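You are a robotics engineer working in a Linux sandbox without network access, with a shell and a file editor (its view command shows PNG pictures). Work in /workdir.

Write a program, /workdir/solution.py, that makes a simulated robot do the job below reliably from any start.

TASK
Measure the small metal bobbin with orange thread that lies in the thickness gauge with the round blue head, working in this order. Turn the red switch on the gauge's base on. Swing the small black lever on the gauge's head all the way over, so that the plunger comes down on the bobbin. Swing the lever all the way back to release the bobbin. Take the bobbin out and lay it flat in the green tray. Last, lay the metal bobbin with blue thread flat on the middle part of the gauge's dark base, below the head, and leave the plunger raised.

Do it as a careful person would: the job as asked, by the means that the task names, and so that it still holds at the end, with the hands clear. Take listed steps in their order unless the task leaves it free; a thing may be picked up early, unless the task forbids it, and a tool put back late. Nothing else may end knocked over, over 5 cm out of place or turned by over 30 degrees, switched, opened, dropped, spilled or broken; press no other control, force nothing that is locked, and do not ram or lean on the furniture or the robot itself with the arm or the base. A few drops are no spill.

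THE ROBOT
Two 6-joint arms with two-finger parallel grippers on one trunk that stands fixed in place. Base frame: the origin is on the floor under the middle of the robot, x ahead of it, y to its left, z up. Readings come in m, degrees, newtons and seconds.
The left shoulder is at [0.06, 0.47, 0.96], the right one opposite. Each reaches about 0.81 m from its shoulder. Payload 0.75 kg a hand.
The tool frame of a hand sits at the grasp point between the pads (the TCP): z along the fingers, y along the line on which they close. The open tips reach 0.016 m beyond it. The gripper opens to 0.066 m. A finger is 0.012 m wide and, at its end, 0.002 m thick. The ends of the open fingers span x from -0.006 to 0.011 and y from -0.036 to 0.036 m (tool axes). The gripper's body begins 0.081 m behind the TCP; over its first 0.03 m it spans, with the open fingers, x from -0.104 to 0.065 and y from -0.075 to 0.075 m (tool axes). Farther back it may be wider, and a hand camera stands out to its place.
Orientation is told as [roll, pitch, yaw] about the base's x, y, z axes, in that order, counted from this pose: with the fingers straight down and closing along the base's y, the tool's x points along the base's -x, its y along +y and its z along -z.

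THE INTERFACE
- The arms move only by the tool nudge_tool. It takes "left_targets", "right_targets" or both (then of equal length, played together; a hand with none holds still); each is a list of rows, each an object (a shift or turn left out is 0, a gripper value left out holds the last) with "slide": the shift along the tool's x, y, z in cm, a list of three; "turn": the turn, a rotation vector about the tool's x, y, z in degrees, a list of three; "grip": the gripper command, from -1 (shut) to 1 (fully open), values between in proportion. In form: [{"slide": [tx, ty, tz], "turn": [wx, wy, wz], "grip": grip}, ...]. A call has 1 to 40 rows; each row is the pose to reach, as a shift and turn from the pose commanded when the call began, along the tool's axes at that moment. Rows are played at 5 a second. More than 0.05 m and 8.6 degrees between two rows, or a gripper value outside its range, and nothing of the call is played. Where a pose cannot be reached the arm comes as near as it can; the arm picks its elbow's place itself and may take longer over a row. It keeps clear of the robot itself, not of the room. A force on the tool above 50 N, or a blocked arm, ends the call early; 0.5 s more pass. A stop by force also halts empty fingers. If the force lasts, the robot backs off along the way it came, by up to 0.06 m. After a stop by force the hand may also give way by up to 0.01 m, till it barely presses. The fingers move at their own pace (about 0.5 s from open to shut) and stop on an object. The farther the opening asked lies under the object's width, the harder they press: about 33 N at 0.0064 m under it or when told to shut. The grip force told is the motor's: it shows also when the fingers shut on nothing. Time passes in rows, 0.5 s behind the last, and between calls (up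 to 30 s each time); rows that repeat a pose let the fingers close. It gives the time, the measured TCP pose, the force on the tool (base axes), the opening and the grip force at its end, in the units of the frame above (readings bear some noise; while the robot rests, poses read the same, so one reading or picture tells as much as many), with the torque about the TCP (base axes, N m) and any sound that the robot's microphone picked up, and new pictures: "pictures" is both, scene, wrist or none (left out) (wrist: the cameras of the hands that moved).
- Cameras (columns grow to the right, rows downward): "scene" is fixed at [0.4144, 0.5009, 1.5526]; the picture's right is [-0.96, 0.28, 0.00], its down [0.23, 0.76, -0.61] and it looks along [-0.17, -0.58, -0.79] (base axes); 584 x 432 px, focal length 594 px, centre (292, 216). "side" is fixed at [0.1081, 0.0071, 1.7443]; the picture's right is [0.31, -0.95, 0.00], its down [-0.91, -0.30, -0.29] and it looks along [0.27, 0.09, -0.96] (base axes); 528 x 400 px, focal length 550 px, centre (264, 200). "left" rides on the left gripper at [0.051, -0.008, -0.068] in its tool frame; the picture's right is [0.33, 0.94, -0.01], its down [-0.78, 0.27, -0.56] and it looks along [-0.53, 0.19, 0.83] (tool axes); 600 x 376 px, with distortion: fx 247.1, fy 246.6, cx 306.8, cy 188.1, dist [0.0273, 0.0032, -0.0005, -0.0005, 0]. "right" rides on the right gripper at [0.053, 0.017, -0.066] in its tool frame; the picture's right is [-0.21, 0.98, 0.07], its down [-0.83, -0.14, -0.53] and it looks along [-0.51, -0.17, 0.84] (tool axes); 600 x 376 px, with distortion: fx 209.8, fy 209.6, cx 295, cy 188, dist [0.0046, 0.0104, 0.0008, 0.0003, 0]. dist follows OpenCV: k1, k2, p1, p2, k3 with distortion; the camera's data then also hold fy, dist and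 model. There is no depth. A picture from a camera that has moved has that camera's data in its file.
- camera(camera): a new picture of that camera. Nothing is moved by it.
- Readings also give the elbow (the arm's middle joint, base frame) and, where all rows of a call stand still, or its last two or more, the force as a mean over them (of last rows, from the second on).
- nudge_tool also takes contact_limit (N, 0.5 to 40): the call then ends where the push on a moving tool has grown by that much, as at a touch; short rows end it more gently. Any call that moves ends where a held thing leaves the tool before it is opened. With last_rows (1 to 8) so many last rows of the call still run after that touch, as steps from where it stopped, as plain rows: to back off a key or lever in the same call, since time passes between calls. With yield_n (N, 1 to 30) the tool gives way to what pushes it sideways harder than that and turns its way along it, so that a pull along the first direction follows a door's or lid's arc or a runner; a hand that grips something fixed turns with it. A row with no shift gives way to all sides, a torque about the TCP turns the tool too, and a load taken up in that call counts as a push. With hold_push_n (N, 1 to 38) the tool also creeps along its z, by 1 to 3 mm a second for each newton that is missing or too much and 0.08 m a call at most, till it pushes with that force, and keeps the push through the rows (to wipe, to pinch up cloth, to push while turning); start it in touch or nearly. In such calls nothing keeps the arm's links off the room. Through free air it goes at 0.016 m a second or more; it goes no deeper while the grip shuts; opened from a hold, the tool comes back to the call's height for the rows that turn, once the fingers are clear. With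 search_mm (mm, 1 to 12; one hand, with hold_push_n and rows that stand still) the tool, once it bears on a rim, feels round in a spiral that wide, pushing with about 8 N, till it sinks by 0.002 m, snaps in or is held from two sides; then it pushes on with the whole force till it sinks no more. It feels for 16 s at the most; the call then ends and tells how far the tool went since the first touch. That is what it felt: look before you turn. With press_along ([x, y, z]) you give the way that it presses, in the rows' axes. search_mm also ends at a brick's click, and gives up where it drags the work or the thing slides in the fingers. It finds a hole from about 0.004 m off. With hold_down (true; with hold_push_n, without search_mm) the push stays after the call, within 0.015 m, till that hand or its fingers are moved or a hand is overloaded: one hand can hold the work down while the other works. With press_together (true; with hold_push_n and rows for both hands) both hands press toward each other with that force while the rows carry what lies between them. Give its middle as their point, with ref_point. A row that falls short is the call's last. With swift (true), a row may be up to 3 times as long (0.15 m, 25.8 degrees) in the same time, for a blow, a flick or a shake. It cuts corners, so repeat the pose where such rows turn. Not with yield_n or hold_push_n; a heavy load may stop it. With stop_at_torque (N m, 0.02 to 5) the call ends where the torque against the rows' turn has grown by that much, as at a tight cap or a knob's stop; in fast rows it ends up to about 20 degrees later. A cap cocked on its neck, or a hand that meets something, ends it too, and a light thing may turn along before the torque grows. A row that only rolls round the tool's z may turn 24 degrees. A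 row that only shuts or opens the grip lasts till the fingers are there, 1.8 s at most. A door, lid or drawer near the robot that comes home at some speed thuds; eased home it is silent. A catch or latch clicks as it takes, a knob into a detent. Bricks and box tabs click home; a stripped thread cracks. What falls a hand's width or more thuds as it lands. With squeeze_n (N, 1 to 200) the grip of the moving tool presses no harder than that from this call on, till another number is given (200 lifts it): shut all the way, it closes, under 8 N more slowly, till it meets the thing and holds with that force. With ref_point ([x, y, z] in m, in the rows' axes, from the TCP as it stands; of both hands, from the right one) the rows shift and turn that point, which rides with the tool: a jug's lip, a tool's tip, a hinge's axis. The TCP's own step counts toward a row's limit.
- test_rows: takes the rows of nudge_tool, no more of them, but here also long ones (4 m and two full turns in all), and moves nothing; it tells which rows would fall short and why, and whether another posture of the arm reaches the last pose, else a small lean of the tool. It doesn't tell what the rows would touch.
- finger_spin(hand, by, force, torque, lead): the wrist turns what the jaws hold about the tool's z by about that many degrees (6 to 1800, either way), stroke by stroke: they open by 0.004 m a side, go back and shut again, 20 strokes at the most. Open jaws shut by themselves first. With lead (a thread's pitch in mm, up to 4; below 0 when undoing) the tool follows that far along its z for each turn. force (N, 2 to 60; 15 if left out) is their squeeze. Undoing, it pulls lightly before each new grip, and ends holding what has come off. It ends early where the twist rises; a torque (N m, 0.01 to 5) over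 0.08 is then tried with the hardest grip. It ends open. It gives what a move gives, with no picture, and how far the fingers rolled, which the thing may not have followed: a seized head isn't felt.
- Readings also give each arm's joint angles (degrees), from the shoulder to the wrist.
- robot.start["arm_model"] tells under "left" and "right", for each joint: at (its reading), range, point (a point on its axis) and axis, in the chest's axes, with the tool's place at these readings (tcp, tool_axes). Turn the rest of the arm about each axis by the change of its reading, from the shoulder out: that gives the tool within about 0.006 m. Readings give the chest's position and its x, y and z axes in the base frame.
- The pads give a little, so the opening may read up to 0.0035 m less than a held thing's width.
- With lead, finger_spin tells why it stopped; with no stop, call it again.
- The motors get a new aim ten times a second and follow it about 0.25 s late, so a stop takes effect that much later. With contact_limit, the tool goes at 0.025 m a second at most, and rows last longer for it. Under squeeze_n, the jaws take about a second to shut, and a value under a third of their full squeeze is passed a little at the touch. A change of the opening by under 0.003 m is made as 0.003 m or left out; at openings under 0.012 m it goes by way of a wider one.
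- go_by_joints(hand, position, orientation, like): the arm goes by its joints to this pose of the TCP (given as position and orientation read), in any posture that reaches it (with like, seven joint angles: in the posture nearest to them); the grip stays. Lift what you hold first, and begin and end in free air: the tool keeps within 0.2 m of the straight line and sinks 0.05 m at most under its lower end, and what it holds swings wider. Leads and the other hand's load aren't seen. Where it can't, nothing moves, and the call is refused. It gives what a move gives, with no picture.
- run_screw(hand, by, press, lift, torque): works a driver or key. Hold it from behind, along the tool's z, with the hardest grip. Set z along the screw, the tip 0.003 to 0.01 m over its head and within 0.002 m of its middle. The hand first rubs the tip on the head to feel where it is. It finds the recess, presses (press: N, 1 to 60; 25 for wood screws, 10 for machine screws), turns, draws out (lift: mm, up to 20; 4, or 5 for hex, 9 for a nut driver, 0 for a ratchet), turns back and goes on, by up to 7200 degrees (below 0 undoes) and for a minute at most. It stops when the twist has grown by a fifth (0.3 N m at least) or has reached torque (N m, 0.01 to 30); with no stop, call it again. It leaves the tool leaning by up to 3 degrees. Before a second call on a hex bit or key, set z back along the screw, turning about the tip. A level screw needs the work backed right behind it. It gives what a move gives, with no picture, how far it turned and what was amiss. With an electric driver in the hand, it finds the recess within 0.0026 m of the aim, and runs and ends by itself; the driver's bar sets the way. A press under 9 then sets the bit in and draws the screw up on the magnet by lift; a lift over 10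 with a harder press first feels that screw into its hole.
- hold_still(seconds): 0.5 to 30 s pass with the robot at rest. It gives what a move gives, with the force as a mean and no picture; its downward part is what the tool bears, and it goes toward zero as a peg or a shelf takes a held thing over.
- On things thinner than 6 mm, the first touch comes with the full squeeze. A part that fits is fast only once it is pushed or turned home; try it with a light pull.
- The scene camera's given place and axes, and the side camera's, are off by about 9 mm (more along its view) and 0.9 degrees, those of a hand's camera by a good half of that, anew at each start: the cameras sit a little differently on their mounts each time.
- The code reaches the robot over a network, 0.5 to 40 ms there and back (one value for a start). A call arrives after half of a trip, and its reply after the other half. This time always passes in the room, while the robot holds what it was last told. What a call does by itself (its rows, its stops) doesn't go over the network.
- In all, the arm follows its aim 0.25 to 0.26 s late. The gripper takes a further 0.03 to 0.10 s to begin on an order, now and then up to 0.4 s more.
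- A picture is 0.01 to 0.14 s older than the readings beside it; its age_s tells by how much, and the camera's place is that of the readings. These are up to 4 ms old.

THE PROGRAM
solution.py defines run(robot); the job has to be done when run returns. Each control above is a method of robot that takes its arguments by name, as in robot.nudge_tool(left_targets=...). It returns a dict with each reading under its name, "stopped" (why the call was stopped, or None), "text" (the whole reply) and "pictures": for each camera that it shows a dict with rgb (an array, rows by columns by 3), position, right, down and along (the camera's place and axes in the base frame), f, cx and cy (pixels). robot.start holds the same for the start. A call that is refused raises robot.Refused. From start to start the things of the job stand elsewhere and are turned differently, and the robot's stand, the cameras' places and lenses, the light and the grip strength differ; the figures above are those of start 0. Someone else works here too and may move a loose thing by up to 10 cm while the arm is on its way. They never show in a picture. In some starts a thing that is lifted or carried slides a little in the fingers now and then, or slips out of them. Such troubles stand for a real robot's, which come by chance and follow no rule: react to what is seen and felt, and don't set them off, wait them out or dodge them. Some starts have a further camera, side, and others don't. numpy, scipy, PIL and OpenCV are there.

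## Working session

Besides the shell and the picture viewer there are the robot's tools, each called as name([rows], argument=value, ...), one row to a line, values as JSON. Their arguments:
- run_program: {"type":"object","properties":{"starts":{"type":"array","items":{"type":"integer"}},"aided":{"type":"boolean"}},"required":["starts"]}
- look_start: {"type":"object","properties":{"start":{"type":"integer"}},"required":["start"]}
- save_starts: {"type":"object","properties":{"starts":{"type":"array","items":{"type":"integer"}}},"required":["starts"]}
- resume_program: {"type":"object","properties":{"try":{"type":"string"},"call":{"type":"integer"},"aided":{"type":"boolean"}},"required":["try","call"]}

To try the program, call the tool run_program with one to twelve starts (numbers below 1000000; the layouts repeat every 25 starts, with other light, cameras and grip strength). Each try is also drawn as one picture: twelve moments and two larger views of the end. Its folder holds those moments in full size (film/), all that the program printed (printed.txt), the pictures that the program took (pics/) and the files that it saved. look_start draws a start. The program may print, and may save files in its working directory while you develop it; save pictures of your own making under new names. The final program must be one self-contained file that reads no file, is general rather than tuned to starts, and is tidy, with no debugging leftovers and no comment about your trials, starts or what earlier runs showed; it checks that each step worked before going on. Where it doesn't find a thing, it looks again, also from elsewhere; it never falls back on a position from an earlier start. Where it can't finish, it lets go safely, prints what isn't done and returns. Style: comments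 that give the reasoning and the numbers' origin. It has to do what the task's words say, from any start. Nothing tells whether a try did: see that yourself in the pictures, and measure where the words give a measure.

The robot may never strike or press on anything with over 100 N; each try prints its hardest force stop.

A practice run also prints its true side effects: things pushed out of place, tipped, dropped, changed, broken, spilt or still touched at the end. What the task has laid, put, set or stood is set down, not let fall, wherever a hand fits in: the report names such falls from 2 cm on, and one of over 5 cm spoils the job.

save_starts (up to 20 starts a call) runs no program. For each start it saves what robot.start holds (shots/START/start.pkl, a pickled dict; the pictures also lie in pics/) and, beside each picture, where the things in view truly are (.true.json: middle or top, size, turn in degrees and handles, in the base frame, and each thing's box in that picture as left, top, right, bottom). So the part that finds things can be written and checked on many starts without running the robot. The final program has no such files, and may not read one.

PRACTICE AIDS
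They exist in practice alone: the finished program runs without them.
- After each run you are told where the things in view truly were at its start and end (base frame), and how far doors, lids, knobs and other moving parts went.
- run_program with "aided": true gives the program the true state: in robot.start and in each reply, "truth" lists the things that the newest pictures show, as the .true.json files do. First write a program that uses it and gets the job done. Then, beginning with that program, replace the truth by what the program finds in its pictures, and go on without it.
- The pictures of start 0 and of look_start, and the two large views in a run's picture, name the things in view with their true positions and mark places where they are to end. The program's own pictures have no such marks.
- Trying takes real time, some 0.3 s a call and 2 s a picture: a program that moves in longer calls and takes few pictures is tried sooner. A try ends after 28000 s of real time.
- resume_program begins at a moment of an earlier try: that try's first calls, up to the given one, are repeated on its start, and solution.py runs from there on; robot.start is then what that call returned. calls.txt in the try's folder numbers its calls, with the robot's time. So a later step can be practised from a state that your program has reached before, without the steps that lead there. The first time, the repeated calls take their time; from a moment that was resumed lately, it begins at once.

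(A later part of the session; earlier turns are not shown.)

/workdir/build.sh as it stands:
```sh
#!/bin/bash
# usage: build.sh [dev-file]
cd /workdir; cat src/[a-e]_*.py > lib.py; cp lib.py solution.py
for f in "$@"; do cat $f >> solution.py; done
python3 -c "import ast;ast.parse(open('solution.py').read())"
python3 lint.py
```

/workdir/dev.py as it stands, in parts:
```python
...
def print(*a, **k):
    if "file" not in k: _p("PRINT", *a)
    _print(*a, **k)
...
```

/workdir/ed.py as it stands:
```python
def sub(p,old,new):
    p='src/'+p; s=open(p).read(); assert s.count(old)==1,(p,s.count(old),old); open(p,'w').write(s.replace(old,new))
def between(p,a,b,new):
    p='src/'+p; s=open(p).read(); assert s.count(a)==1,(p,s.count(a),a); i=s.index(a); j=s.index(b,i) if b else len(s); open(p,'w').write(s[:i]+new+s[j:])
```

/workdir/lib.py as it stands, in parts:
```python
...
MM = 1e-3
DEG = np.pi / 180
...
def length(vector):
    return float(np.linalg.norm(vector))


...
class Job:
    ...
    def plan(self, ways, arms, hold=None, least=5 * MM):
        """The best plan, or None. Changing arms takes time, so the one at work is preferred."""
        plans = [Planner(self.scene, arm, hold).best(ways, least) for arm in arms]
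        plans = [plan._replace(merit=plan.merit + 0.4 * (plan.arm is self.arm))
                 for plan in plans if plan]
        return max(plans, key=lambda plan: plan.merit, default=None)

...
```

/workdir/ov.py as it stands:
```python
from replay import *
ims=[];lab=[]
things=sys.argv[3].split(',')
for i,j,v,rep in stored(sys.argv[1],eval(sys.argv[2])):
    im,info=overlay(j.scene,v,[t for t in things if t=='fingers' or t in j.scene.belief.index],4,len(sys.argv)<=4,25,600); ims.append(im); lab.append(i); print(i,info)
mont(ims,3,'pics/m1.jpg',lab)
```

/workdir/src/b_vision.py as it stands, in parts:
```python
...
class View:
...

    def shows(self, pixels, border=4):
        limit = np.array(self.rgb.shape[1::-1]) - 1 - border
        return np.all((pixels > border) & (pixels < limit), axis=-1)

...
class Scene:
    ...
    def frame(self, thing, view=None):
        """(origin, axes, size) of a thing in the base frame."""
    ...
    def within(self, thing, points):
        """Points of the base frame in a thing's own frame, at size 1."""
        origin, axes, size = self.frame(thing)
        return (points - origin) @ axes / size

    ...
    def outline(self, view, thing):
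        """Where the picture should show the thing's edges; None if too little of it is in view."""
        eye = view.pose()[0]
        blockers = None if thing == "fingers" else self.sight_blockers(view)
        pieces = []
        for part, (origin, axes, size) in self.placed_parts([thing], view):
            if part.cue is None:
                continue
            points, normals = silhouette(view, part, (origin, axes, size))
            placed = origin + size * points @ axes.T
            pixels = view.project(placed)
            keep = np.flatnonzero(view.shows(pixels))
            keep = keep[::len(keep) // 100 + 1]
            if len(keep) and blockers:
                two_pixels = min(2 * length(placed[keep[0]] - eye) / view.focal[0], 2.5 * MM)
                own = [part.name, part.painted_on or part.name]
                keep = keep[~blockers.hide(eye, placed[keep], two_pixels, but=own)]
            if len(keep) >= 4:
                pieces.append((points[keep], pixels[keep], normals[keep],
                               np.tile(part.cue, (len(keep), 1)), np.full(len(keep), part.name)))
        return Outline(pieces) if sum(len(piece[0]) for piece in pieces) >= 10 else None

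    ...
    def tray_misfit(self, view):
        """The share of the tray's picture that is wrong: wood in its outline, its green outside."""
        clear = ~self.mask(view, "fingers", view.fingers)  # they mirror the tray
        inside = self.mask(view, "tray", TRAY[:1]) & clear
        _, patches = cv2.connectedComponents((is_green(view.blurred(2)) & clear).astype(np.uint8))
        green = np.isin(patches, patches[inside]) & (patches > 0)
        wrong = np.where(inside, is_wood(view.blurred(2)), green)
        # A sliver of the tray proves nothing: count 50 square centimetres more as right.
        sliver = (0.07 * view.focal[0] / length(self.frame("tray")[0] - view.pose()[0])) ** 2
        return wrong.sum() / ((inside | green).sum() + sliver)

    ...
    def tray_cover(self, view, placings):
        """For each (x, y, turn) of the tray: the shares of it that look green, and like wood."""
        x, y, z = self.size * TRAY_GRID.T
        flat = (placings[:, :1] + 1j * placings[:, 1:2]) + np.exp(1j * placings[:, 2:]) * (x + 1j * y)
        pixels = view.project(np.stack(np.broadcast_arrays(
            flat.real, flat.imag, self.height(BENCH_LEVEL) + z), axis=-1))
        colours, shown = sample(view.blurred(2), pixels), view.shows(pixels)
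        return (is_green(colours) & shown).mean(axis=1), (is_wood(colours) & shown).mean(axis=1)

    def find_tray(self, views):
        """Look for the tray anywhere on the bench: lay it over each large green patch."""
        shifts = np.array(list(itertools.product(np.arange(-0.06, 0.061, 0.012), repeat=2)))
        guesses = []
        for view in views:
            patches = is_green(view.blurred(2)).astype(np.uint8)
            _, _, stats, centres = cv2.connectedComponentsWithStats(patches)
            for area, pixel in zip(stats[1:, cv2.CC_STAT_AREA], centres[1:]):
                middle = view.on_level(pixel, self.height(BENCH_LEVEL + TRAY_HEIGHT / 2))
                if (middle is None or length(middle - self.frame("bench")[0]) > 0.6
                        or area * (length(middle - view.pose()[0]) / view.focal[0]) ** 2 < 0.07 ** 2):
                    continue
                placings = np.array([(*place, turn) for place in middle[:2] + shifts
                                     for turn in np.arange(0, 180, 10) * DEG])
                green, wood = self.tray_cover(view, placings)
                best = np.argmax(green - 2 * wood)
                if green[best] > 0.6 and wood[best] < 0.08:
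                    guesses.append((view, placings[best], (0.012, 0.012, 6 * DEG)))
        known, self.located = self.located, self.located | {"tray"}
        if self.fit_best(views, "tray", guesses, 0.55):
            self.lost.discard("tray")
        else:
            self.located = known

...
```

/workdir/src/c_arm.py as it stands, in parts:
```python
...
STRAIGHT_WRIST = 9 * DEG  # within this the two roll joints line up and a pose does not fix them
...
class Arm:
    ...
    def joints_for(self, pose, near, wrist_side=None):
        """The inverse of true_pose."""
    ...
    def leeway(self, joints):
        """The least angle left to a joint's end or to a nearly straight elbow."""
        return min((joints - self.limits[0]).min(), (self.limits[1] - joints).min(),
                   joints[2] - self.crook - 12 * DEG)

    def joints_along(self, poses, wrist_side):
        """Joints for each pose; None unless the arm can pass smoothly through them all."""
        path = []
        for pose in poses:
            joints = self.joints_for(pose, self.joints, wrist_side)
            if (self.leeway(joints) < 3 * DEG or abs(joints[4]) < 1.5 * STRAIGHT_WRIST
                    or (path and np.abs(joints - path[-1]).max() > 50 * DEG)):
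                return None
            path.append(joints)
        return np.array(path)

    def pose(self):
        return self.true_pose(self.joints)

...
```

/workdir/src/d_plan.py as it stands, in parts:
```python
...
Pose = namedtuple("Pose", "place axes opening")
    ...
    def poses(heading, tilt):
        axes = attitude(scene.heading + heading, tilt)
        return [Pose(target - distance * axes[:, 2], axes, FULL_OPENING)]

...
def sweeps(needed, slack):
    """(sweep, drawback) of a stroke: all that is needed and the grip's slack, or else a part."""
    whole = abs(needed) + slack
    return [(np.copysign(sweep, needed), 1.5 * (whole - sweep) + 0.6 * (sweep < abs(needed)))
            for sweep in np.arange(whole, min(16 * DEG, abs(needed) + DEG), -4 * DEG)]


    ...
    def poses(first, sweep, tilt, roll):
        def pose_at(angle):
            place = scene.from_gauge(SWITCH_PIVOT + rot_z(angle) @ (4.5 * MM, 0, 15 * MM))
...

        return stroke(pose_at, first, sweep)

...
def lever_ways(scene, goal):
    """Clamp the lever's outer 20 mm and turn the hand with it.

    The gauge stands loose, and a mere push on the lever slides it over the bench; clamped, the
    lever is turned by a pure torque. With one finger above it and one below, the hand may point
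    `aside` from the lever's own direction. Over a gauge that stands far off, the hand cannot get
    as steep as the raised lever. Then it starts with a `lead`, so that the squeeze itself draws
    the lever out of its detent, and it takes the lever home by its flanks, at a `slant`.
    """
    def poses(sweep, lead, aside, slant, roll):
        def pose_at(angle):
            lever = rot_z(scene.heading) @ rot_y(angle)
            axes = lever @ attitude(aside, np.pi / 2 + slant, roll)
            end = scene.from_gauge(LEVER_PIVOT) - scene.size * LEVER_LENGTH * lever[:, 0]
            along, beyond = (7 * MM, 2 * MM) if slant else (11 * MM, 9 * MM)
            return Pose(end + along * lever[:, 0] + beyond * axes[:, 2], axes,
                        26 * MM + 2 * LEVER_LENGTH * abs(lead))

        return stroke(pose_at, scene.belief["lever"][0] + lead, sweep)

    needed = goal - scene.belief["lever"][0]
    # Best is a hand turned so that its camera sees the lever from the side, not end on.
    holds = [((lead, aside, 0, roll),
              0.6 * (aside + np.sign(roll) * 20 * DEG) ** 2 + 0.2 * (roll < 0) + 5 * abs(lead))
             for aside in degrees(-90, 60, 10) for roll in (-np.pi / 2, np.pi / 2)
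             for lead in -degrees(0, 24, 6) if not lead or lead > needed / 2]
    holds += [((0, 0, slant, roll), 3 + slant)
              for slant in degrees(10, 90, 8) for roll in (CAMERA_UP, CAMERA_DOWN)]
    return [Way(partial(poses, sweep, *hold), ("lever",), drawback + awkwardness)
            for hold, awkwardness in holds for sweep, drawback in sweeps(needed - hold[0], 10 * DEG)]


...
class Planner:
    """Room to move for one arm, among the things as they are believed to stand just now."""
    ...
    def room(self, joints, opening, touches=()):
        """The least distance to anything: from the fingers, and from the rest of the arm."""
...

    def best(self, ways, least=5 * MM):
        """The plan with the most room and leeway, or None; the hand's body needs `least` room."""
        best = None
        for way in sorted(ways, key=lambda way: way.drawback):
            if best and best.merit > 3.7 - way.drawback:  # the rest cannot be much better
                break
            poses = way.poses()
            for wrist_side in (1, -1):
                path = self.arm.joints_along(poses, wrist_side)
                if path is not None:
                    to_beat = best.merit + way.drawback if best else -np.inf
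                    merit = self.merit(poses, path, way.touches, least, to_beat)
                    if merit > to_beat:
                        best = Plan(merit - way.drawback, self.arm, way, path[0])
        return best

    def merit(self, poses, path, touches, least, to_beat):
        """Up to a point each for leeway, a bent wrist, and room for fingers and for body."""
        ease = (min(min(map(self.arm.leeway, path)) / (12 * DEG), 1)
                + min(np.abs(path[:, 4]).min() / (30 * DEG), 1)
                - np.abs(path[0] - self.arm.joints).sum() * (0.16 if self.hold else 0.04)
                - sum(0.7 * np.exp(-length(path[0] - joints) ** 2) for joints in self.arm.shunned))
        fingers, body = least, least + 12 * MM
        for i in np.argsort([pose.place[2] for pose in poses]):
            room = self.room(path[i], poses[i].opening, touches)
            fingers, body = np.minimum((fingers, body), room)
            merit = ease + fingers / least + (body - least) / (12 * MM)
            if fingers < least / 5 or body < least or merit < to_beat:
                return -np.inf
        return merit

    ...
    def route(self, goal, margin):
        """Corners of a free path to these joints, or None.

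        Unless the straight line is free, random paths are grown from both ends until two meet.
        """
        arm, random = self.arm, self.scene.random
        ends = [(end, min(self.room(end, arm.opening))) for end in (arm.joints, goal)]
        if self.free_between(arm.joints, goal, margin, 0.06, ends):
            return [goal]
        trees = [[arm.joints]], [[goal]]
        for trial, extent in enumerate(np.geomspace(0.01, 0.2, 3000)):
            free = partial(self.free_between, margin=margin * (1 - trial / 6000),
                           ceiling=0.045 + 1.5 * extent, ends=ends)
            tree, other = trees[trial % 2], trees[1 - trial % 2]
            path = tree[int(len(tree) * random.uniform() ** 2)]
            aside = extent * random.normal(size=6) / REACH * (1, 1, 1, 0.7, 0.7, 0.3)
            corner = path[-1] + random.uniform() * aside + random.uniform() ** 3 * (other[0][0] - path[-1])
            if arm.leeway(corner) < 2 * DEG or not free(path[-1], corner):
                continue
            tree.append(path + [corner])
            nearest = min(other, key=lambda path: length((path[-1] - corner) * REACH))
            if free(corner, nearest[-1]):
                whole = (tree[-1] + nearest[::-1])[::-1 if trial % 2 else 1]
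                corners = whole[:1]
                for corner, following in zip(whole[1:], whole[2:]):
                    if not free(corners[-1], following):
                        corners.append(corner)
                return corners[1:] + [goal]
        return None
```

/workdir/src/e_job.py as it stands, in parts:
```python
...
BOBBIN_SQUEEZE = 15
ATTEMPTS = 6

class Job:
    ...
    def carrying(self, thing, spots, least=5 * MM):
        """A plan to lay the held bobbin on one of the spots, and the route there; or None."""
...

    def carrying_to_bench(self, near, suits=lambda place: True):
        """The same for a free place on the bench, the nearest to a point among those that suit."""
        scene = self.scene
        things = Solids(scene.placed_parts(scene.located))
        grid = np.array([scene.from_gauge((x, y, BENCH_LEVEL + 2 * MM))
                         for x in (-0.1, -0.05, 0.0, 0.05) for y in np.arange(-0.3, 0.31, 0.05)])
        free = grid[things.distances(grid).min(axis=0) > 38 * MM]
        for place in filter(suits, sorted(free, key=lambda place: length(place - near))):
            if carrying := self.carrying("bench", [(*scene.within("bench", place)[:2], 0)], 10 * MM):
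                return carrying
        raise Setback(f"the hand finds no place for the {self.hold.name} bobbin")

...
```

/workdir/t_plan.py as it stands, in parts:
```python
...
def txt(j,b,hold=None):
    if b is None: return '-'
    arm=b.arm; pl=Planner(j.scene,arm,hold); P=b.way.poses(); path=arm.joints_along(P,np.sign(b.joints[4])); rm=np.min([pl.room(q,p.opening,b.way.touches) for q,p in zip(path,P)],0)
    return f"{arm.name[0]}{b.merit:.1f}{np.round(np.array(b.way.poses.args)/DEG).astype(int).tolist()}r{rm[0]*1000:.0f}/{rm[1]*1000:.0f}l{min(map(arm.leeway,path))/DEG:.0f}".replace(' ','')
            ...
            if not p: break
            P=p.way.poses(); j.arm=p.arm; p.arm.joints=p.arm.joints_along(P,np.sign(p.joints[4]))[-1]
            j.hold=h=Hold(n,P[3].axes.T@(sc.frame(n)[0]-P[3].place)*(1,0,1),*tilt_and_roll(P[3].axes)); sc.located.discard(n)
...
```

```bash
cd /workdir && python3 - <<'EOF'
import pickle,numpy as np
np.set_printoptions(precision=1,suppress=True)
L=pickle.load(open('runs/015_start86/log.pkl','rb'))
for i,(n,kw,r) in enumerate(L[1]):
    if 65<=i<80 or 95<=i<110 or 133<=i<146:
        T={t['name'].split()[-1]:t for t in r.get('truth') or []}
        if 'right_grip_width' in r and T: print(i+1,n,round(r['right_grip_width']*1000,1),r['right_grasp_force'],r['right_contact_force'],r['right_moment'],T['lever']['now'],np.array(T['lever'].get('centre',T['lever'].get('middle')))*1000,np.array(T['anvil']['top'])*1000)
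EOF
grep -hE "TURN.*\[(8[89]|90)" runs/01[0-3]*/dev.txt | grep -E "TURN [0-9]:[0-9] " | cut -c1-90
```

```text
66 nudge_tool 66.0 0.0 [-14.6, -0.9, -2.3] [-0.13, 0.24, -0.22] 70.0 [ 683. -459. 1047.] [ 694. -497.  877.]
67 nudge_tool 15.4 20.2 [9.4, 3.7, 11.1] [-0.18, 0.47, -0.07] 67.6 [ 675. -458. 1047.] [ 687. -495.  877.]
68 nudge_tool 16.3 20.0 [25.1, 3.9, 5.7] [-0.06, 0.74, -0.15] 67.2 [ 673. -458. 1047.] [ 686. -495.  877.]
69 nudge_tool 17.7 20.4 [23.5, 2.8, 6.0] [-0.13, 0.66, -0.15] 67.0 [ 671. -457. 1047.] [ 684. -495.  877.]
70 nudge_tool 18.7 20.5 [22.8, 3.2, 8.7] [-0.08, 0.64, -0.24] 66.6 [ 668. -457. 1047.] [ 682. -494.  877.]
71 nudge_tool 19.3 20.1 [17.0, 2.5, 6.1] [-0.19, 0.59, -0.3] 64.1 [ 667. -457. 1046.] [ 682. -494.  877.]
72 nudge_tool 20.1 20.0 [15.9, 2.2, 7.4] [-0.11, 0.62, -0.28] 62.1 [ 667. -457. 1046.] [ 682. -494.  877.]
73 nudge_tool 20.6 19.7 [15.6, 1.8, 7.2] [-0.18, 0.43, -0.36] 59.3 [ 666. -457. 1046.] [ 682. -494.  877.]
74 nudge_tool 20.7 19.9 [-2.4, 0.2, 15.5] [-0.01, 0.44, 0.05] 56.1 [ 665. -458. 1045.] [ 682. -494.  877.]
75 nudge_tool 20.8 19.7 [-2.7, 0.6, 15.5] [0.12, 0.43, 0.32] 52.5 [ 666. -457. 1045.] [ 684. -494.  877.]
76 nudge_tool 8.3 19.7 [0.1, -0.6, 6.2] [-0.01, 0.15, 0.25] 12.7 [ 673. -456. 1034.] [ 696. -492.  877.]
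77 nudge_tool 8.3 20.2 [-1.5, 1.8, 5.6] [0.17, 0.25, 0.16] 9.0 [ 673. -456. 1033.] [ 696. -492.  877.]
78 nudge_tool 8.1 20.0 [1.7, 1.1, 5.3] [0.11, 0.11, 0.13] 5.1 [ 673. -456. 1032.] [ 696. -492.  877.]
79 nudge_tool 8.3 19.8 [1.1, 1.2, 5.8] [0.23, 0.35, 0.2] 1.5 [ 673. -456. 1031.] [ 696. -492.  877.]
80 nudge_tool 8.4 19.7 [0.0, 1.9, 6.0] [0.15, 0.55, 0.18] -0.0 [ 673. -456. 1030.] [ 696. -492.  877.]
96 nudge_tool 26.4 0.0 [3.2, -0.9, 5.5] [0.03, 0.25, 0.28] -0.0 [ 673. -456. 1030.] [ 696. -492.  877.]
97 nudge_tool 8.3 19.9 [2.2, -0.8, 6.2] [0.18, 0.43, 0.18] -0.0 [ 673. -456. 1030.] [ 696. -492.  877.]
98 nudge_tool 8.5 19.9 [-2.8, -0.9, -11.0] [-0.23, -0.48, -0.1] 0.0 [ 673. -456. 1030.] [ 696. -492.  877.]
99 nudge_tool 9.2 20.4 [-0.3, -0.8, -12.1] [-0.1, -0.54, -0.14] 0.6 [ 673. -456. 1030.] [ 696. -492.  877.]
100 nudge_tool 10.0 20.4 [-1.1, 0.4, -12.1] [-0.03, -0.46, -0.31] 1.2 [ 673. -456. 1031.] [ 696. -492.  877.]
101 nudge_tool 10.9 20.3 [-4.3, 1.1, -12.9] [-0.09, -0.61, -0.23] 2.6 [ 674. -455. 1031.] [ 696. -492.  877.]
102 nudge_tool 12.4 19.9 [-2.6, 0.9, -13.9] [-0.11, -0.59, -0.1] 3.1 [ 674. -455. 1031.] [ 696. -492.  877.]
103 nudge_tool 13.7 20.0 [-3.6, 1.0, -14.4] [-0.1, -0.51, -0.17] 4.5 [ 675. -455. 1032.] [ 697. -491.  877.]
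104 nudge_tool 14.4 20.8 [-19.8, -2.6, -8.9] [0.18, -0.52, 0.4] 7.1 [ 675. -455. 1032.] [ 697. -491.  877.]
105 nudge_tool 10.0 20.3 [-19.5, -2.8, -4.8] [0.15, -0.39, 0.27] 20.6 [ 677. -455. 1037.] [ 698. -491.  877.]
106 nudge_tool 9.0 19.6 [-18.9, -3.0, -3.9] [0.07, -0.49, 0.32] 28.6 [ 677. -455. 1039.] [ 697. -491.  877.]
107 nudge_tool 8.9 20.2 [-20.0, -2.3, -5.2] [0.07, -0.47, 0.24] 33.3 [ 678. -455. 1040.] [ 697. -491.  877.]
108 nudge_tool 8.5 19.8 [-22.5, -2.5, -4.8] [0.02, -0.5, 0.29] 39.0 [ 679. -455. 1042.] [ 697. -491.  877.]
109 nudge_tool 8.5 20.2 [-19.5, -2.4, -7.2] [0.04, -0.55, 0.2] 42.5 [ 679. -454. 1042.] [ 697. -491.  877.]
110 nudge_tool 8.7 20.0 [-20.8, -5.0, -7.9] [0.1, -0.53, 0.16] 44.2 [ 680. -454. 1043.] [ 697. -491.  877.]
134 nudge_tool 26.2 0.0 [-15.7, 0.2, -4.6] [0.04, -0.1, -0.03] 44.3 [ 680. -454. 1043.] [ 697. -491.  877.]
135 nudge_tool 26.2 0.0 [19.9, -2.0, 2.7] [0.14, 0.33, 0.07] 44.3 [ 680. -454. 1043.] [ 697. -491.  877.]
136 nudge_tool 26.2 0.2 [2.5, -1.1, 5.5] [0.1, 0.22, 0.09] 44.3 [ 680. -454. 1043.] [ 697. -491.  877.]
137 nudge_tool 8.3 20.1 [-2.8, 0.5, 3.1] [0.08, 0.18, 0.08] 44.3 [ 680. -455. 1043.] [ 697. -492.  877.]
138 nudge_tool 8.3 20.1 [-22.5, 0.7, -6.7] [0.08, -0.42, -0.07] 44.3 [ 681. -454. 1043.] [ 698. -491.  877.]
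139 nudge_tool 8.3 19.4 [-24.0, 0.6, -10.2] [0.09, -0.38, -0.12] 44.5 [ 682. -454. 1043.] [ 699. -491.  877.]
140 nudge_tool 8.3 20.7 [-25.2, 1.3, -9.8] [0.09, -0.4, -0.07] 46.4 [ 683. -453. 1043.] [ 700. -491.  877.]
141 nudge_tool 8.3 19.5 [-26.2, 0.7, -11.8] [0.06, -0.3, -0.15] 49.0 [ 684. -453. 1044.] [ 700. -491.  877.]
142 nudge_tool 8.3 20.0 [-26.4, 0.5, -12.5] [0.16, -0.28, 0.0] 52.1 [ 685. -453. 1045.] [ 700. -491.  877.]
143 nudge_tool 8.3 20.1 [-29.5, 1.0, -13.8] [0.03, -0.22, -0.08] 55.2 [ 686. -453. 1045.] [ 700. -491.  877.]
144 nudge_tool 8.1 20.3 [-13.6, 0.3, -6.8] [0.04, 0.17, -0.05] 61.6 [ 688. -453. 1046.] [ 700. -491.  877.]
145 nudge_tool 8.1 19.5 [-27.4, 1.5, -15.4] [0.15, -0.32, -0.07] 63.6 [ 688. -453. 1046.] [ 700. -491.  877.]
146 nudge_tool 26.1 0.1 [-27.3, -0.7, -13.3] [0.07, -0.32, 0.0] 68.5 [ 690. -453. 1047.] [ 700. -491.  877.]
[142] TURN 3:3 7:6 10:10 14:13 17:16 21:20 24:23 27:27 31:30 34:34 38:37 42:41 46:45 50:49
[166] TURN 3:2 7:5 11:8 15:12 18:16 22:21 26:25 30:29 34:33 38:37 41:41 45:45 49:48 53:53 
[145] TURN 4:3 7:6 10:9 14:12 18:16 22:20 25:24 28:27 32:31 35:34 39:38 43:42 46:45 50:49 
[184] TURN 3:2 7:3 10:6 14:10 17:14 21:19 25:23 28:27 32:31 35:34 39:38 43:42 46:45 50:49 
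[145] TURN 4:3 7:7 11:11 15:15 19:18 23:22 26:26 31:30 34:34 38:38 42:42 46:45 50:50 53:53
[50] TURN 3:3 7:7 11:11 16:16 19:19 23:23 27:27 31:31 35:35 39:39 43:43 46:47 50:51 54:54 
[127] TURN 4:2 7:5 11:9 15:13 18:16 23:21 27:25 30:28 34:33 38:37 42:40 46:44 49:48 53:52 
[221] TURN 3:1 6:2 10:2 14:3 18:6 22:9 26:19 29:24 34:33 38:38 41:40 45:44 49:49 52:52 56:
[149] TURN 3:2 7:3 11:3 15:5 19:10 22:20 27:25 30:29 34:33 38:37 42:41 46:45 50:49 54:53 5
[144] TURN 4:1 8:2 12:3 15:6 19:11 23:22 27:26 31:30 34:33 38:38 42:41 46:45 49:49 53:54 5
[71] TURN 4:4 8:8 11:12 16:16 19:19 23:23 27:27 31:31 35:35 39:39 43:43 47:47 51:50 55:54 
[141] TURN 4:2 8:2 11:4 15:7 19:11 23:18 27:25 31:30 34:33 38:37 42:41 46:45 49:49 53:53 5
[214] TURN 4:2 7:3 10:6 14:9 18:13 21:19 25:23 28:27 32:31 36:34 39:38 43:41 46:45 50:48 5
[47] TURN 4:4 8:7 12:11 16:15 20:19 24:23 28:27 31:31 35:35 39:39 43:43 47:47 51:51 55:55 
[115] TURN 4:1 8:2 12:4 16:7 20:12 24:22 27:26 31:30 34:34 38:37 42:41 46:45 50:50 54:54 5
[135] TURN 3:2 7:6 11:9 15:13 18:17 22:21 25:24 29:28 32:31 36:35 40:39 44:43 48:47 52:51 
[106] TURN 4:3 7:6 11:10 15:14 19:18 23:22 26:26 30:30 34:34 38:37 41:41 45:45 49:49 53:53
[116] TURN 3:0 7:1 10:1 14:3 18:6 22:10 26:14 29:18 32:25 36:30 40:34 44:39 48:43 51:47 55
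[136] TURN 4:2 7:4 11:7 15:11 18:16 23:21 26:25 30:29 34:33 38:37 41:40 45:44 49:48 53:52 
[134] TURN 4:3 7:6 11:10 15:14 19:18 23:21 27:26 30:29 34:33 38:37 42:40 45:44 49:48 53:52
[67] TURN 3:3 7:7 11:10 14:14 18:18 21:21 25:24 29:28 32:32 36:35 40:39 43:42 47:46 50:49 
[151] TURN 4:2 8:2 11:3 15:6 19:10 23:14 26:19 30:28 34:32 38:36 42:40 45:44 49:48 53:52 5
[127] TURN 4:3 7:6 11:10 15:14 19:18 23:22 26:26 31:30 34:34 38:37 42:41 46:45 49:48 53:53
```

```bash
cd /workdir && for r in runs/01[2-5]*; do echo $r $(grep -h "  grip 0 " $r/dev.txt | awk '{printf "%s/%s ", $4,$5}'); done; grep -h "grip 0" runs/00[3-9]*/dev.txt runs/00[3-9]*/printed.txt 2>/dev/null | head -20
```

```text
runs/012_start10 15.4/33.1 17.9/32.5 7.4/33.1 7.4/32.7 7.4/32.7 18.9/12.9 18.9/13.0
runs/012_start11 10.5/33.3 16.4/33.1 8.2/33.0 8.2/32.8 8.2/33.6 8.2/33.1 8.2/32.9 21.1/12.6 21.1/12.9
runs/012_start13 17.6/29.7 17.4/29.5 7.0/29.9 7.3/30.0 18.7/13.8 18.7/14.0
runs/012_start19 9.2/32.3 7.1/33.2 7.1/32.9 18.3/12.6 18.3/12.8
runs/012_start20 10.5/24.9 20.3/24.8 20.3/25.3 20.3/25.4 20.3/25.3 20.3/24.6 8.3/24.7 8.3/25.3 21.3/14.5 21.3/14.9
runs/012_start4 9.2/33.0 17.4/32.9 7.1/32.9 7.1/33.2 18.7/13.0 18.5/12.8 18.5/12.7
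runs/013_start0 9.1/33.1 15.1/32.5 7.1/33.3 7.1/32.6 18.2/12.6 18.3/13.0
runs/013_start1 10.1/33.5 8.0/33.4 7.8/33.0 20.2/12.9 20.5/12.4
runs/013_start11 10.5/33.2 19.9/33.1 8.2/32.9 8.2/33.1 8.2/33.0 8.2/33.0 8.2/33.1 20.7/12.7 20.7/16.3
runs/013_start112 9.4/33.0 7.3/33.0 7.3/33.3 18.5/12.8 18.5/12.8
runs/013_start114 10.1/32.7 19.1/33.3 8.0/32.6 8.0/33.6 20.4/13.1 20.4/13.2
runs/013_start115 10.1/32.8 7.9/33.2 7.9/32.5 20.2/12.3 20.2/12.6
runs/013_start116 9.6/20.6 7.5/20.6 7.5/21.3 19.2/12.0 19.2/12.2
runs/013_start3 14.3/32.8 17.5/33.1 7.3/33.1 7.3/32.8 18.4/12.8 18.4/12.3
runs/013_start6 10.3/32.7 19.7/33.0 8.2/33.5 8.2/32.6 20.6/13.3 20.9/12.8
runs/013_start7 17.4/32.9 7.2/33.2 7.2/32.7 18.3/13.0 18.3/12.6 18.3/13.1 18.3/13.1
runs/013_start8 9.6/30.1 15.7/29.7 7.2/29.8 7.5/30.6 19.1/14.2 19.1/13.8 19.1/13.6
runs/013_start9
runs/015_start11 10.5/33.3 19.9/32.6 9.0/33.0 8.2/32.9 8.2/32.8
runs/015_start35 15.6/30.1 9.4/29.9 11.5/29.9 7.2/29.8 7.4/30.1
runs/015_start36 10.4/21.8 16.4/22.2 14.3/21.6 8.3/22.4 8.3/22.0
runs/015_start61 10.5/33.5 17.7/32.9 16.5/33.1 8.1/33.2 8.1/33.2 8.1/33.0
runs/015_start86 10.5/19.6 10.5/19.9 15.4/20.2 8.3/19.9 8.3/20.1
[22]   grip 0 10.4 19.7
[16]   grip 0 10.4 19.4
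[36]   grip 0 16.6 18.9
[138]   grip 0 20.7 12.5
[175]   grip 0 21.1 13.3
[20]   grip 0 9.1 32.7
[22]   grip 0 10.5 32.8
[20]   grip 0 10.4 32.6
[20]   grip 0 10.5 33.2
[46]   grip 0 19.9 33.0
[23]   grip 0 10.4 32.4
[58]   grip 0 8.1 33.0
[95]   grip 0 8.1 33.1
[136]   grip 0 20.7 12.7
```

```bash
cd /workdir && export OMP_NUM_THREADS=1 && grep -E "look" runs/015_start86/dev.txt | cut -c1-100 | head -20; python3 ov.py 015_start86 '[61,63,87,92]' lever nocrop
```

```text
[8] look ['g0.98', 't0.94'] tip [-134.3  -35.7  187.5] corr [  6.8  10.6 -15. ] k 1.0531
[10] look ['g0.99', 't0.90'] tip [-95.5   1.4 153.3] corr [-0.8  2.  -1.9] k 1.0513
[13] look ['g0.98', 't0.95'] tip [-67.4 -66.1  69.5] corr [ 0.1 -0.4  0.1] k 1.0505
[15] look ['g1.00', 't0.92'] tip [-39.6 -50.2  36.2] corr [-0.5 -0.1  0.1] k 1.052
[37] look ['g0.98', 't0.86'] tip [-75.1 -37.8  72.2] corr [-1.  -0.2  0.5] k 1.0523
[41] look ['g0.91', 't0.77'] tip [-75.1 -14.3  58. ] corr [ 1.1  0.8 -0.6] k 1.0512
[43] look ['g0.88', 't0.69'] tip [-40.8 -30.9  35.2] corr [ 0.2 -0.2  0.5] k 1.0511
[59] look ['g0.84', 't0.79'] tip [-62.4   2.   61.8] corr [-0.6 -1.  -0. ] k 1.051
[61] look ['g0.86', 't0.95'] tip [-67.7  82.1 215.4] corr [ 0.6  1.7 -1.8] k 1.0518
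[63] look ['g0.78', 't0.95'] tip [-39.3  57.8 186.4] corr [-0.  -0.   0.3] k 1.0522
[84] look ['g0.97', 't0.95'] tip [-99.6  77.9 141.8] corr [-1.3 -2.2  0.6] k 1.0525
[87] look ['g0.79', 't0.92'] tip [-43.1 119.7 203.4] corr [-0.1 -0.4 -0.3] k 1.053
[90] look ['g0.95', 't0.95'] tip [-98.1  79.7 145.1] corr [-0.4  0.1  0.3] k 1.0531
[92] look ['g0.95', 't0.89'] tip [-58.   56.6 144.4] corr [ 0.1 -0.2 -0.2] k 1.0529
[114] look ['g0.82', 't0.97'] tip [-68.3  78.8 214.4] corr [-1.5 -0.4 -0.3] k 1.0533
[118] look ['g0.94', 't0.72'] tip [-98.8  47.6 208.7] corr [-0.1  1.   0.4] k 1.0536
[122] look ['g0.92', 't0.00'] tip [-99.4  45.1 138.6] corr [ 0.2 -0.1  0.4] k 1.0535
[126] look ['g0.98', 't0.86'] tip [-93.1  45.7 217.8] corr [-0.1  0.1 -0.2] k 1.0536
[128] look ['g0.95', 't0.76'] tip [-58.5  46.5 183.3] corr [-0.   0.2  0.1] k 1.0536
[149] look ['g1.00', 't0.97'] tip [-57.1  45.8 252.1] corr [-2.4 -1.1  0.1] k 1.0537
61 {'lever': (60, 0.9)}
63 {'lever': (82, 0.76)}
87 {'lever': (65, 0.45)}
92 {'lever': (81, 0.54)}
```

View /workdir/pics/m1.jpg

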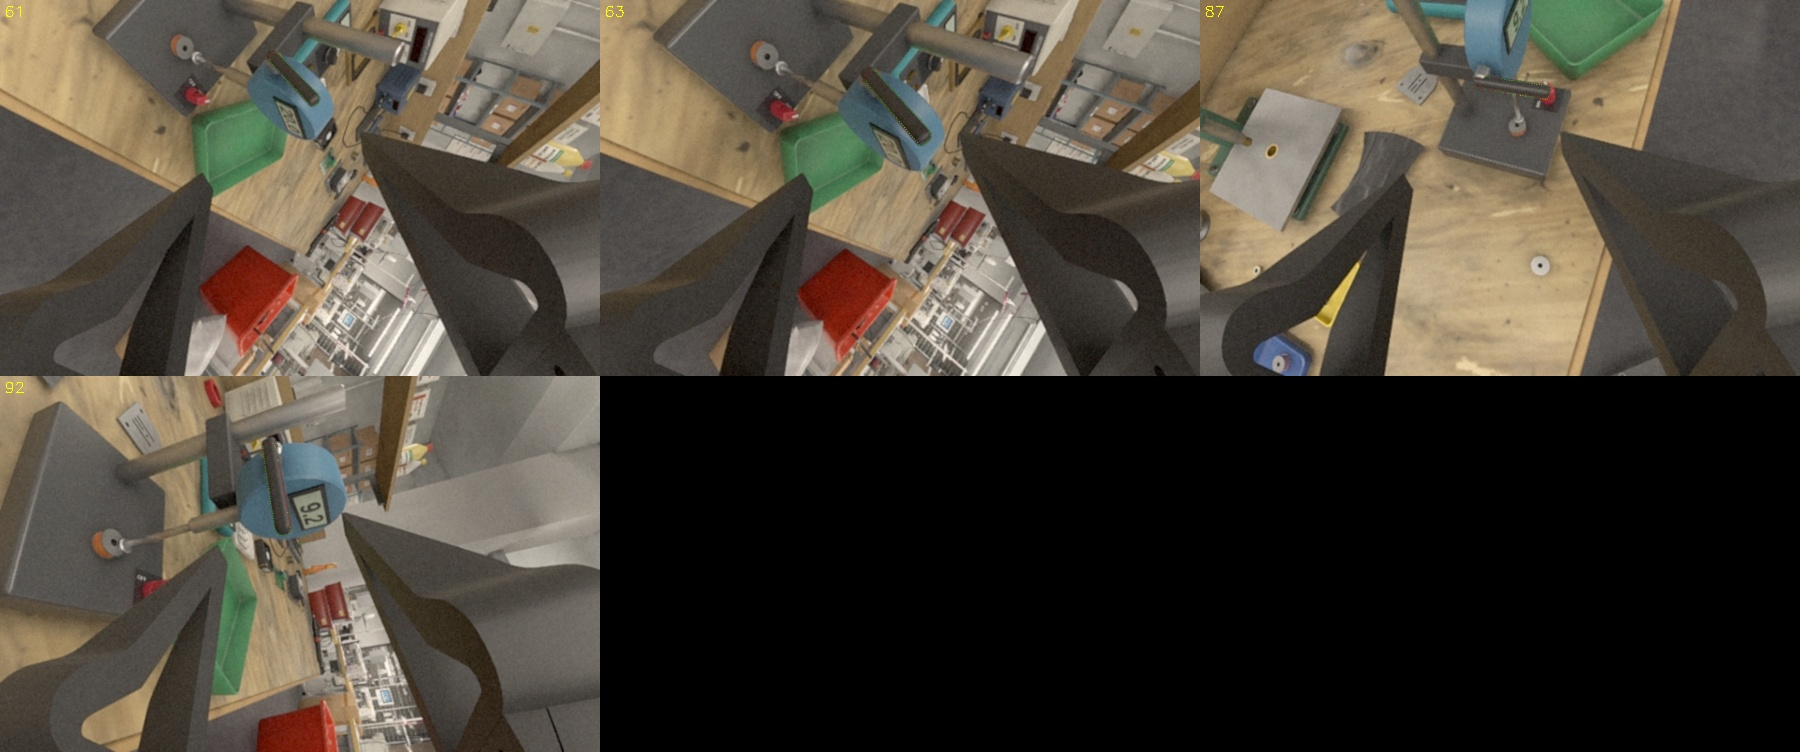

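```bash
cd /workdir && cat > t_pry.py <<'EOF'
import pickle,numpy as np,sys,re
for run in sys.argv[1:]:
    L=pickle.load(open(f'{run}/log.pkl','rb')); out=[]; lines=open(f'{run}/dev.txt').read().split('\n'); plan=None
    for l in lines:
        if 'PLAN' in l: plan=l
        if 'TURN' in l and 'lever' in plan:
            i=int(l[1:l.index(']')]); st=re.findall(r'(-?\d+):(-?\d+)',l); arm=plan.split()[2]
            R=[r for _,_,r in L[1][i-len(st):i]]; w=[r[f'{arm}_grip_width']*1000 for r in R]
            a=[float(x) for x in plan[plan.index('[',3)+1:plan.index('] q')].split()]
            out.append(f"{a[0]:.0f}/a{a[-3]:.0f}s{a[-2]:.0f}:F{R[0][f'{arm}_grasp_force']:.0f} pry{max(w)-min(w):.1f}")
    print(run,*out,sep='  ')
EOF
python3 t_pry.py runs/01[1-5]*
```

```text
runs/011_start2  -80/a30s0:F34 pry0.2  72/a30s0:F33 pry0.2
runs/011_start5  -80/a30s0:F33 pry0.4  80/a40s0:F33 pry0.7
runs/012_start10  -40/a0s58:F33 pry0.0  -42/a-20s0:F33 pry0.0  64/a-20s0:F33 pry0.0
runs/012_start11  -24/a0s10:F33 pry0.4  -19/a0s10:F33 pry0.4  -21/a0s10:F34 pry0.4  -71/a-30s0:F33 pry0.8  64/a-30s0:F33 pry0.4
runs/012_start13  -80/a-70s0:F30 pry0.3  80/a-60s0:F30 pry0.2
runs/012_start19  -80/a-60s0:F33 pry0.0  80/a-60s0:F33 pry0.1
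runs/012_start20  -80/a-70s0:F25 pry3.2  80/a-60s0:F25 pry3.2
runs/012_start4  -80/a-80s0:F33 pry1.9  80/a-60s0:F33 pry2.1
runs/013_start0  -80/a-60s0:F33 pry0.7  80/a-10s0:F33 pry1.7
runs/013_start1  -80/a20s0:F33 pry1.4  80/a20s0:F33 pry1.4
runs/013_start11  -24/a0s18:F33 pry0.4  -21/a0s10:F33 pry0.0  -22/a0s10:F33 pry0.0  -73/a-30s0:F33 pry0.0  64/a-30s0:F33 pry0.8
runs/013_start112  -80/a40s0:F33 pry1.4  72/a30s0:F33 pry1.5
runs/013_start114  -80/a-60s0:F33 pry0.2  72/a-50s0:F33 pry0.2
runs/013_start115  -80/a20s0:F33 pry0.1  80/a20s0:F33 pry0.2
runs/013_start116  -80/a-20s0:F21 pry3.1  72/a-20s0:F21 pry2.6
runs/013_start3  -80/a30s0:F33 pry0.3  80/a30s0:F33 pry0.3
runs/013_start6  -72/a-30s0:F33 pry0.3  80/a-60s0:F33 pry0.5
runs/013_start7  -72/a20s0:F33 pry1.2  80/a-20s0:F33 pry1.2
runs/013_start8  -80/a-60s0:F30 pry0.0  80/a-50s0:F30 pry0.3
runs/013_start9
runs/015_start11  -56/a-30s0:F33 pry0.4  48/a-30s0:F33 pry0.8  30/a0s74:F33 pry0.0
runs/015_start35  -56/a-20s0:F30 pry3.9  48/a-20s0:F30 pry1.4  29/a0s66:F30 pry0.0
runs/015_start36  -56/a-30s0:F22 pry6.8  48/a-30s0:F22 pry2.3  33/a0s66:F22 pry0.0
runs/015_start61  -56/a-30s0:F34 pry0.0  48/a-30s0:F33 pry0.3  30/a0s74:F33 pry0.0
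runs/015_start86  -56/a-30s0:F20 pry12.7  48/a-30s0:F20 pry5.9  24/a0s10:F20 pry0.2
```

```bash
cd /workdir && export OMP_NUM_THREADS=1 && python3 - <<'EOF'
from ed import *
sub('d_plan.py',"Clamp the lever's outer 20 mm and","Clamp the lever's outer half and")
sub('d_plan.py','''            along, beyond = (7 * MM, 2 * MM) if slant else (11 * MM, 9 * MM)
            return Pose(end + along * lever[:, 0] + beyond * axes[:, 2], axes,
''','''            # The deeper the clamp, the more torque it holds; from aside, the head is in the way.
            along, beyond = (7, 2) if slant else (13, 8 + 9 * np.cos(aside) ** 2)
            return Pose(end + (along * lever[:, 0] + beyond * axes[:, 2]) * MM, axes,
''')
sub('d_plan.py','0.6 * (aside + np.sign(roll)','1.2 * (aside + np.sign(roll)')
sub('d_plan.py','''            for hold, awkwardness in holds for sweep, drawback in sweeps(needed - hold[0], 10 * DEG)]''','''            for hold, awkwardness in holds
            for sweep, drawback in sweeps(needed - hold[0], 10 * DEG)]''')
between('c_arm.py','    def joints_along(','    def pose(self)','''    def joints_along(self, poses, wrist_side, spare):
        """Joints for each pose; None unless the arm passes through them with an angle to spare."""
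        path = []
        for pose in poses:
            joints = self.joints_for(pose, self.joints, wrist_side)
            jump = np.abs(joints - path[-1]).max() if path else 0.0
            if min(self.leeway(joints), abs(joints[4]) - STRAIGHT_WRIST,
                   (60 * DEG - jump) / 3) < spare:
                return None
            path.append(joints)
        return np.array(path)

''')
sub('d_plan.py','''    def best(self, ways, least=5 * MM):
        """The plan with the most room and leeway, or None; the hand's body needs `least` room."""''','''    def best(self, ways, least=5 * MM, spare=3.5 * DEG):
        """The plan with the most room and leeway, or None.

        The hand's body must have the `least` room, and the joints an angle to `spare`.
        """''')
sub('d_plan.py','joints_along(poses, wrist_side)','joints_along(poses, wrist_side, spare)')
sub('e_job.py','''        poses = way.poses()
        if (length(poses[0].place - planned[0].place) > 25 * MM
                or not Planner(self.scene, self.arm, self.hold).best([way], least=2 * MM)):''','''        poses, planner = way.poses(), Planner(self.scene, self.arm, self.hold)
        if (length(poses[0].place - planned[0].place) > 25 * MM
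                or not planner.best([way], least=2 * MM, spare=0.5 * DEG)):''')
sub('e_job.py','ATTEMPTS = 6','ATTEMPTS = 8')
s=open('t_plan.py').read().replace('np.sign(b.joints[4]))','np.sign(b.joints[4]),0)').replace('np.sign(p.joints[4]))','np.sign(p.joints[4]),0)'); open('t_plan.py','w').write(s)
EOF
./build.sh dev.py; ./par.sh t_plan.py L | cut -c1-150
```

```text
unused [] long [783, 799, 1547, 1581, 1858]
0 l3.2[-80,0,-60,0,90]r9/47l23 r2.8[-72,0,20,0,-90]r10/9l18 l3.7[80,0,-20,0,90]r5/18l32 r3.4[72,0,20,0,-90]r10/18l17 0
1 l1.5[-68,-12,-70,0,90]r13/77l12 r3.6[-80,0,20,0,-90]r12/32l35 l1.7[28,0,-30,0,90]r6/67l13 r3.5[80,0,20,0,-90]r12/33l39 1
2 l3.8[-80,0,-10,0,90]r5/28l20 r3.4[-80,0,30,0,-90]r10/24l16 l3.7[76,0,-10,0,90]r5/29l16 r3.2[76,0,30,0,-90]r9/25l14 0
3 l-3.0[-20,0,0,66,0]r6/67l9 r3.6[-80,0,30,0,-90]r10/23l11 l1.5[32,0,-20,0,90]r5/64l9 r3.6[80,0,30,0,-90]r10/22l16 1
4 l3.4[-72,0,-10,0,90]r5/14l36 r3.4[-72,0,30,0,-90]r11/18l19 l3.1[80,0,-60,0,90]r9/27l14 r1.5[80,0,60,0,-90]r6/7l28 1
5 l3.9[-80,0,-20,0,90]r7/61l42 r3.5[-80,0,20,0,-90]r12/34l11 l3.8[80,0,-20,0,90]r6/61l33 r3.4[80,0,30,0,-90]r12/25l16 0
6 l3.7[-80,0,-20,0,90]r7/61l10 r0.1[-68,-12,60,0,90]r8/19l13 l3.1[80,0,-60,0,90]r10/74l40 r1.7[32,0,20,0,-90]r12/49l15 1
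7 l3.4[-72,0,-10,0,90]r5/14l31 r3.3[-72,0,20,0,-90]r10/14l17 l3.5[80,0,-20,0,90]r5/18l35 r3.6[80,0,30,0,-90]r10/18l22 0
8 l3.4[-80,0,-20,0,90]r6/58l9 r1.5[-74,-6,60,0,-90]r8/9l10 l3.1[80,0,-60,0,90]r9/74l26 r1.9[40,0,20,0,-90]r11/49l15 1
9 l3.8[-80,0,-10,0,90]r5/26l20 r3.3[-80,0,30,0,-90]r10/24l16 l3.7[76,0,-10,0,90]r5/28l19 r3.2[76,0,30,0,-90]r9/25l13 0
10 l3.1[-74,-6,-30,0,90]r7/60l19 - l2.7[64,0,-30,0,90]r6/60l19 - 1
11 - r2.6[-68,-12,-30,0,90]r11/61l25 - r2.6[60,0,-30,0,90]r8/63l21 1
12 - r3.3[-80,0,40,0,-90]r10/17l19 - r3.1[72,0,40,0,-90]r10/17l14 1
13 l2.9[-80,0,-70,0,90]r9/21l33 r2.4[-64,0,20,0,-90]r10/14l39 l2.8[80,0,-70,0,90]r9/39l33 - 1
14 l3.1[-80,0,-60,0,90]r10/73l24 r1.3[-56,-24,30,0,-90]r17/35l14 l3.1[76,0,-60,0,90]r10/74l15 r1.8[44,0,30,0,-90]r11/36l18 1
15 l3.4[-80,0,-40,0,90]r8/62l27 r3.5[-80,0,0,0,90]r8/58l12 l3.3[80,0,-40,0,90]r8/62l13 r3.6[80,0,20,0,-90]r12/31l42 0
16 l3.6[-80,0,-20,0,90]r6/60l19 - l3.6[76,0,-20,0,90]r5/60l16 - 1
17 l3.9[-80,0,-20,0,90]r7/61l41 r1.7[-62,-18,40,0,-90]r16/16l15 l3.8[80,0,-20,0,90]r7/61l40 r1.9[52,0,40,0,-90]r11/16l15 0
18 l3.6[-72,0,-10,0,90]r5/19l38 r2.6[-72,0,40,0,-90]r10/21l8 l3.7[80,0,-10,0,90]r5/24l39 r2.1[72,0,40,0,-90]r10/22l4 0
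19 l3.1[-72,0,-10,0,90]r5/11l19 r3.0[-72,0,20,0,-90]r10/11l31 l3.0[80,0,-60,0,90]r9/26l30 r2.5[80,0,60,0,-90]r6/13l21 0
20 l2.8[-80,0,-60,0,90]r11/74l31 r2.8[-74,-6,30,0,-90]r14/24l16 l2.9[80,0,-60,0,90]r11/74l18 r2.3[56,0,20,0,-90]r13/33l16 0
21 l3.0[-80,0,-60,0,90]r11/74l38 r1.4[-62,-18,30,0,-90]r16/23l8 l3.1[80,0,-60,0,90]r10/74l27 r1.9[40,0,20,0,-90]r12/41l16 1
22 - r3.6[-80,0,-30,0,90]r5/60l13 - r3.7[80,0,-30,0,90]r6/60l22 1
23 l3.8[-80,0,-10,0,90]r5/21l22 r3.4[-80,0,30,0,-90]r10/24l16 l3.8[80,0,-10,0,90]r5/29l23 r3.1[72,0,30,0,-90]r10/25l18 0
24 l3.8[-80,0,-10,0,90]r5/20l20 r3.2[-80,0,30,0,-90]r10/21l12 l3.8[80,0,-10,0,90]r5/23l24 r2.6[72,0,30,0,-90]r10/22l7 0
```

```bash
cd /workdir && export OMP_NUM_THREADS=1 && python3 - <<'EOF'
from ed import *
sub('b_vision.py','''        flat = (placings[:, :1] + 1j * placings[:, 1:2]) + np.exp(1j * placings[:, 2:]) * (x + 1j * y)
''','''        flat = placings[:, :1] + 1j * placings[:, 1:2] + np.exp(1j * placings[:, 2:]) * (x + 1j * y)
''')
sub('b_vision.py','''                        or area * (length(middle - view.pose()[0]) / view.focal[0]) ** 2 < 0.07 ** 2):''','''                        or area < view.span(0.07, middle) ** 2):''')
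sub('b_vision.py','''        sliver = (0.07 * view.focal[0] / length(self.frame("tray")[0] - view.pose()[0])) ** 2
''','''        sliver = view.span(0.07, self.frame("tray")[0]) ** 2
''')
sub('b_vision.py','''    def shows(self, pixels''','''    def span(self, width, place):
        """About how many pixels a width takes up at this place."""
        return width * self.focal[0] / length(place - self.pose()[0])

    def shows(self, pixels''')
sub('b_vision.py','min(2 * length(placed[keep[0]] - eye) / view.focal[0], 2.5 * MM)','min(2 / view.span(1, placed[keep[0]]), 2.5 * MM)')
sub('d_plan.py','''                - sum(0.7 * np.exp(-length(path[0] - joints) ** 2) for joints in self.arm.shunned))''','''                - sum(0.7 * np.exp(-length(path[0] - bad) ** 2) for bad in self.arm.shunned))''')
sub('d_plan.py','''            corner = path[-1] + random.uniform() * aside + random.uniform() ** 3 * (other[0][0] - path[-1])
''','''            onward = other[0][0] - path[-1]
            corner = path[-1] + random.uniform() * aside + random.uniform() ** 3 * onward
''')
sub('e_job.py','''            if carrying := self.carrying("bench", [(*scene.within("bench", place)[:2], 0)], 10 * MM):
''','''            x, y, _ = scene.within("bench", place)
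            if carrying := self.carrying("bench", [(x, y, 0)], 10 * MM):
''')
EOF
./build.sh dev.py
```

```text
unused [] long [1586]
```

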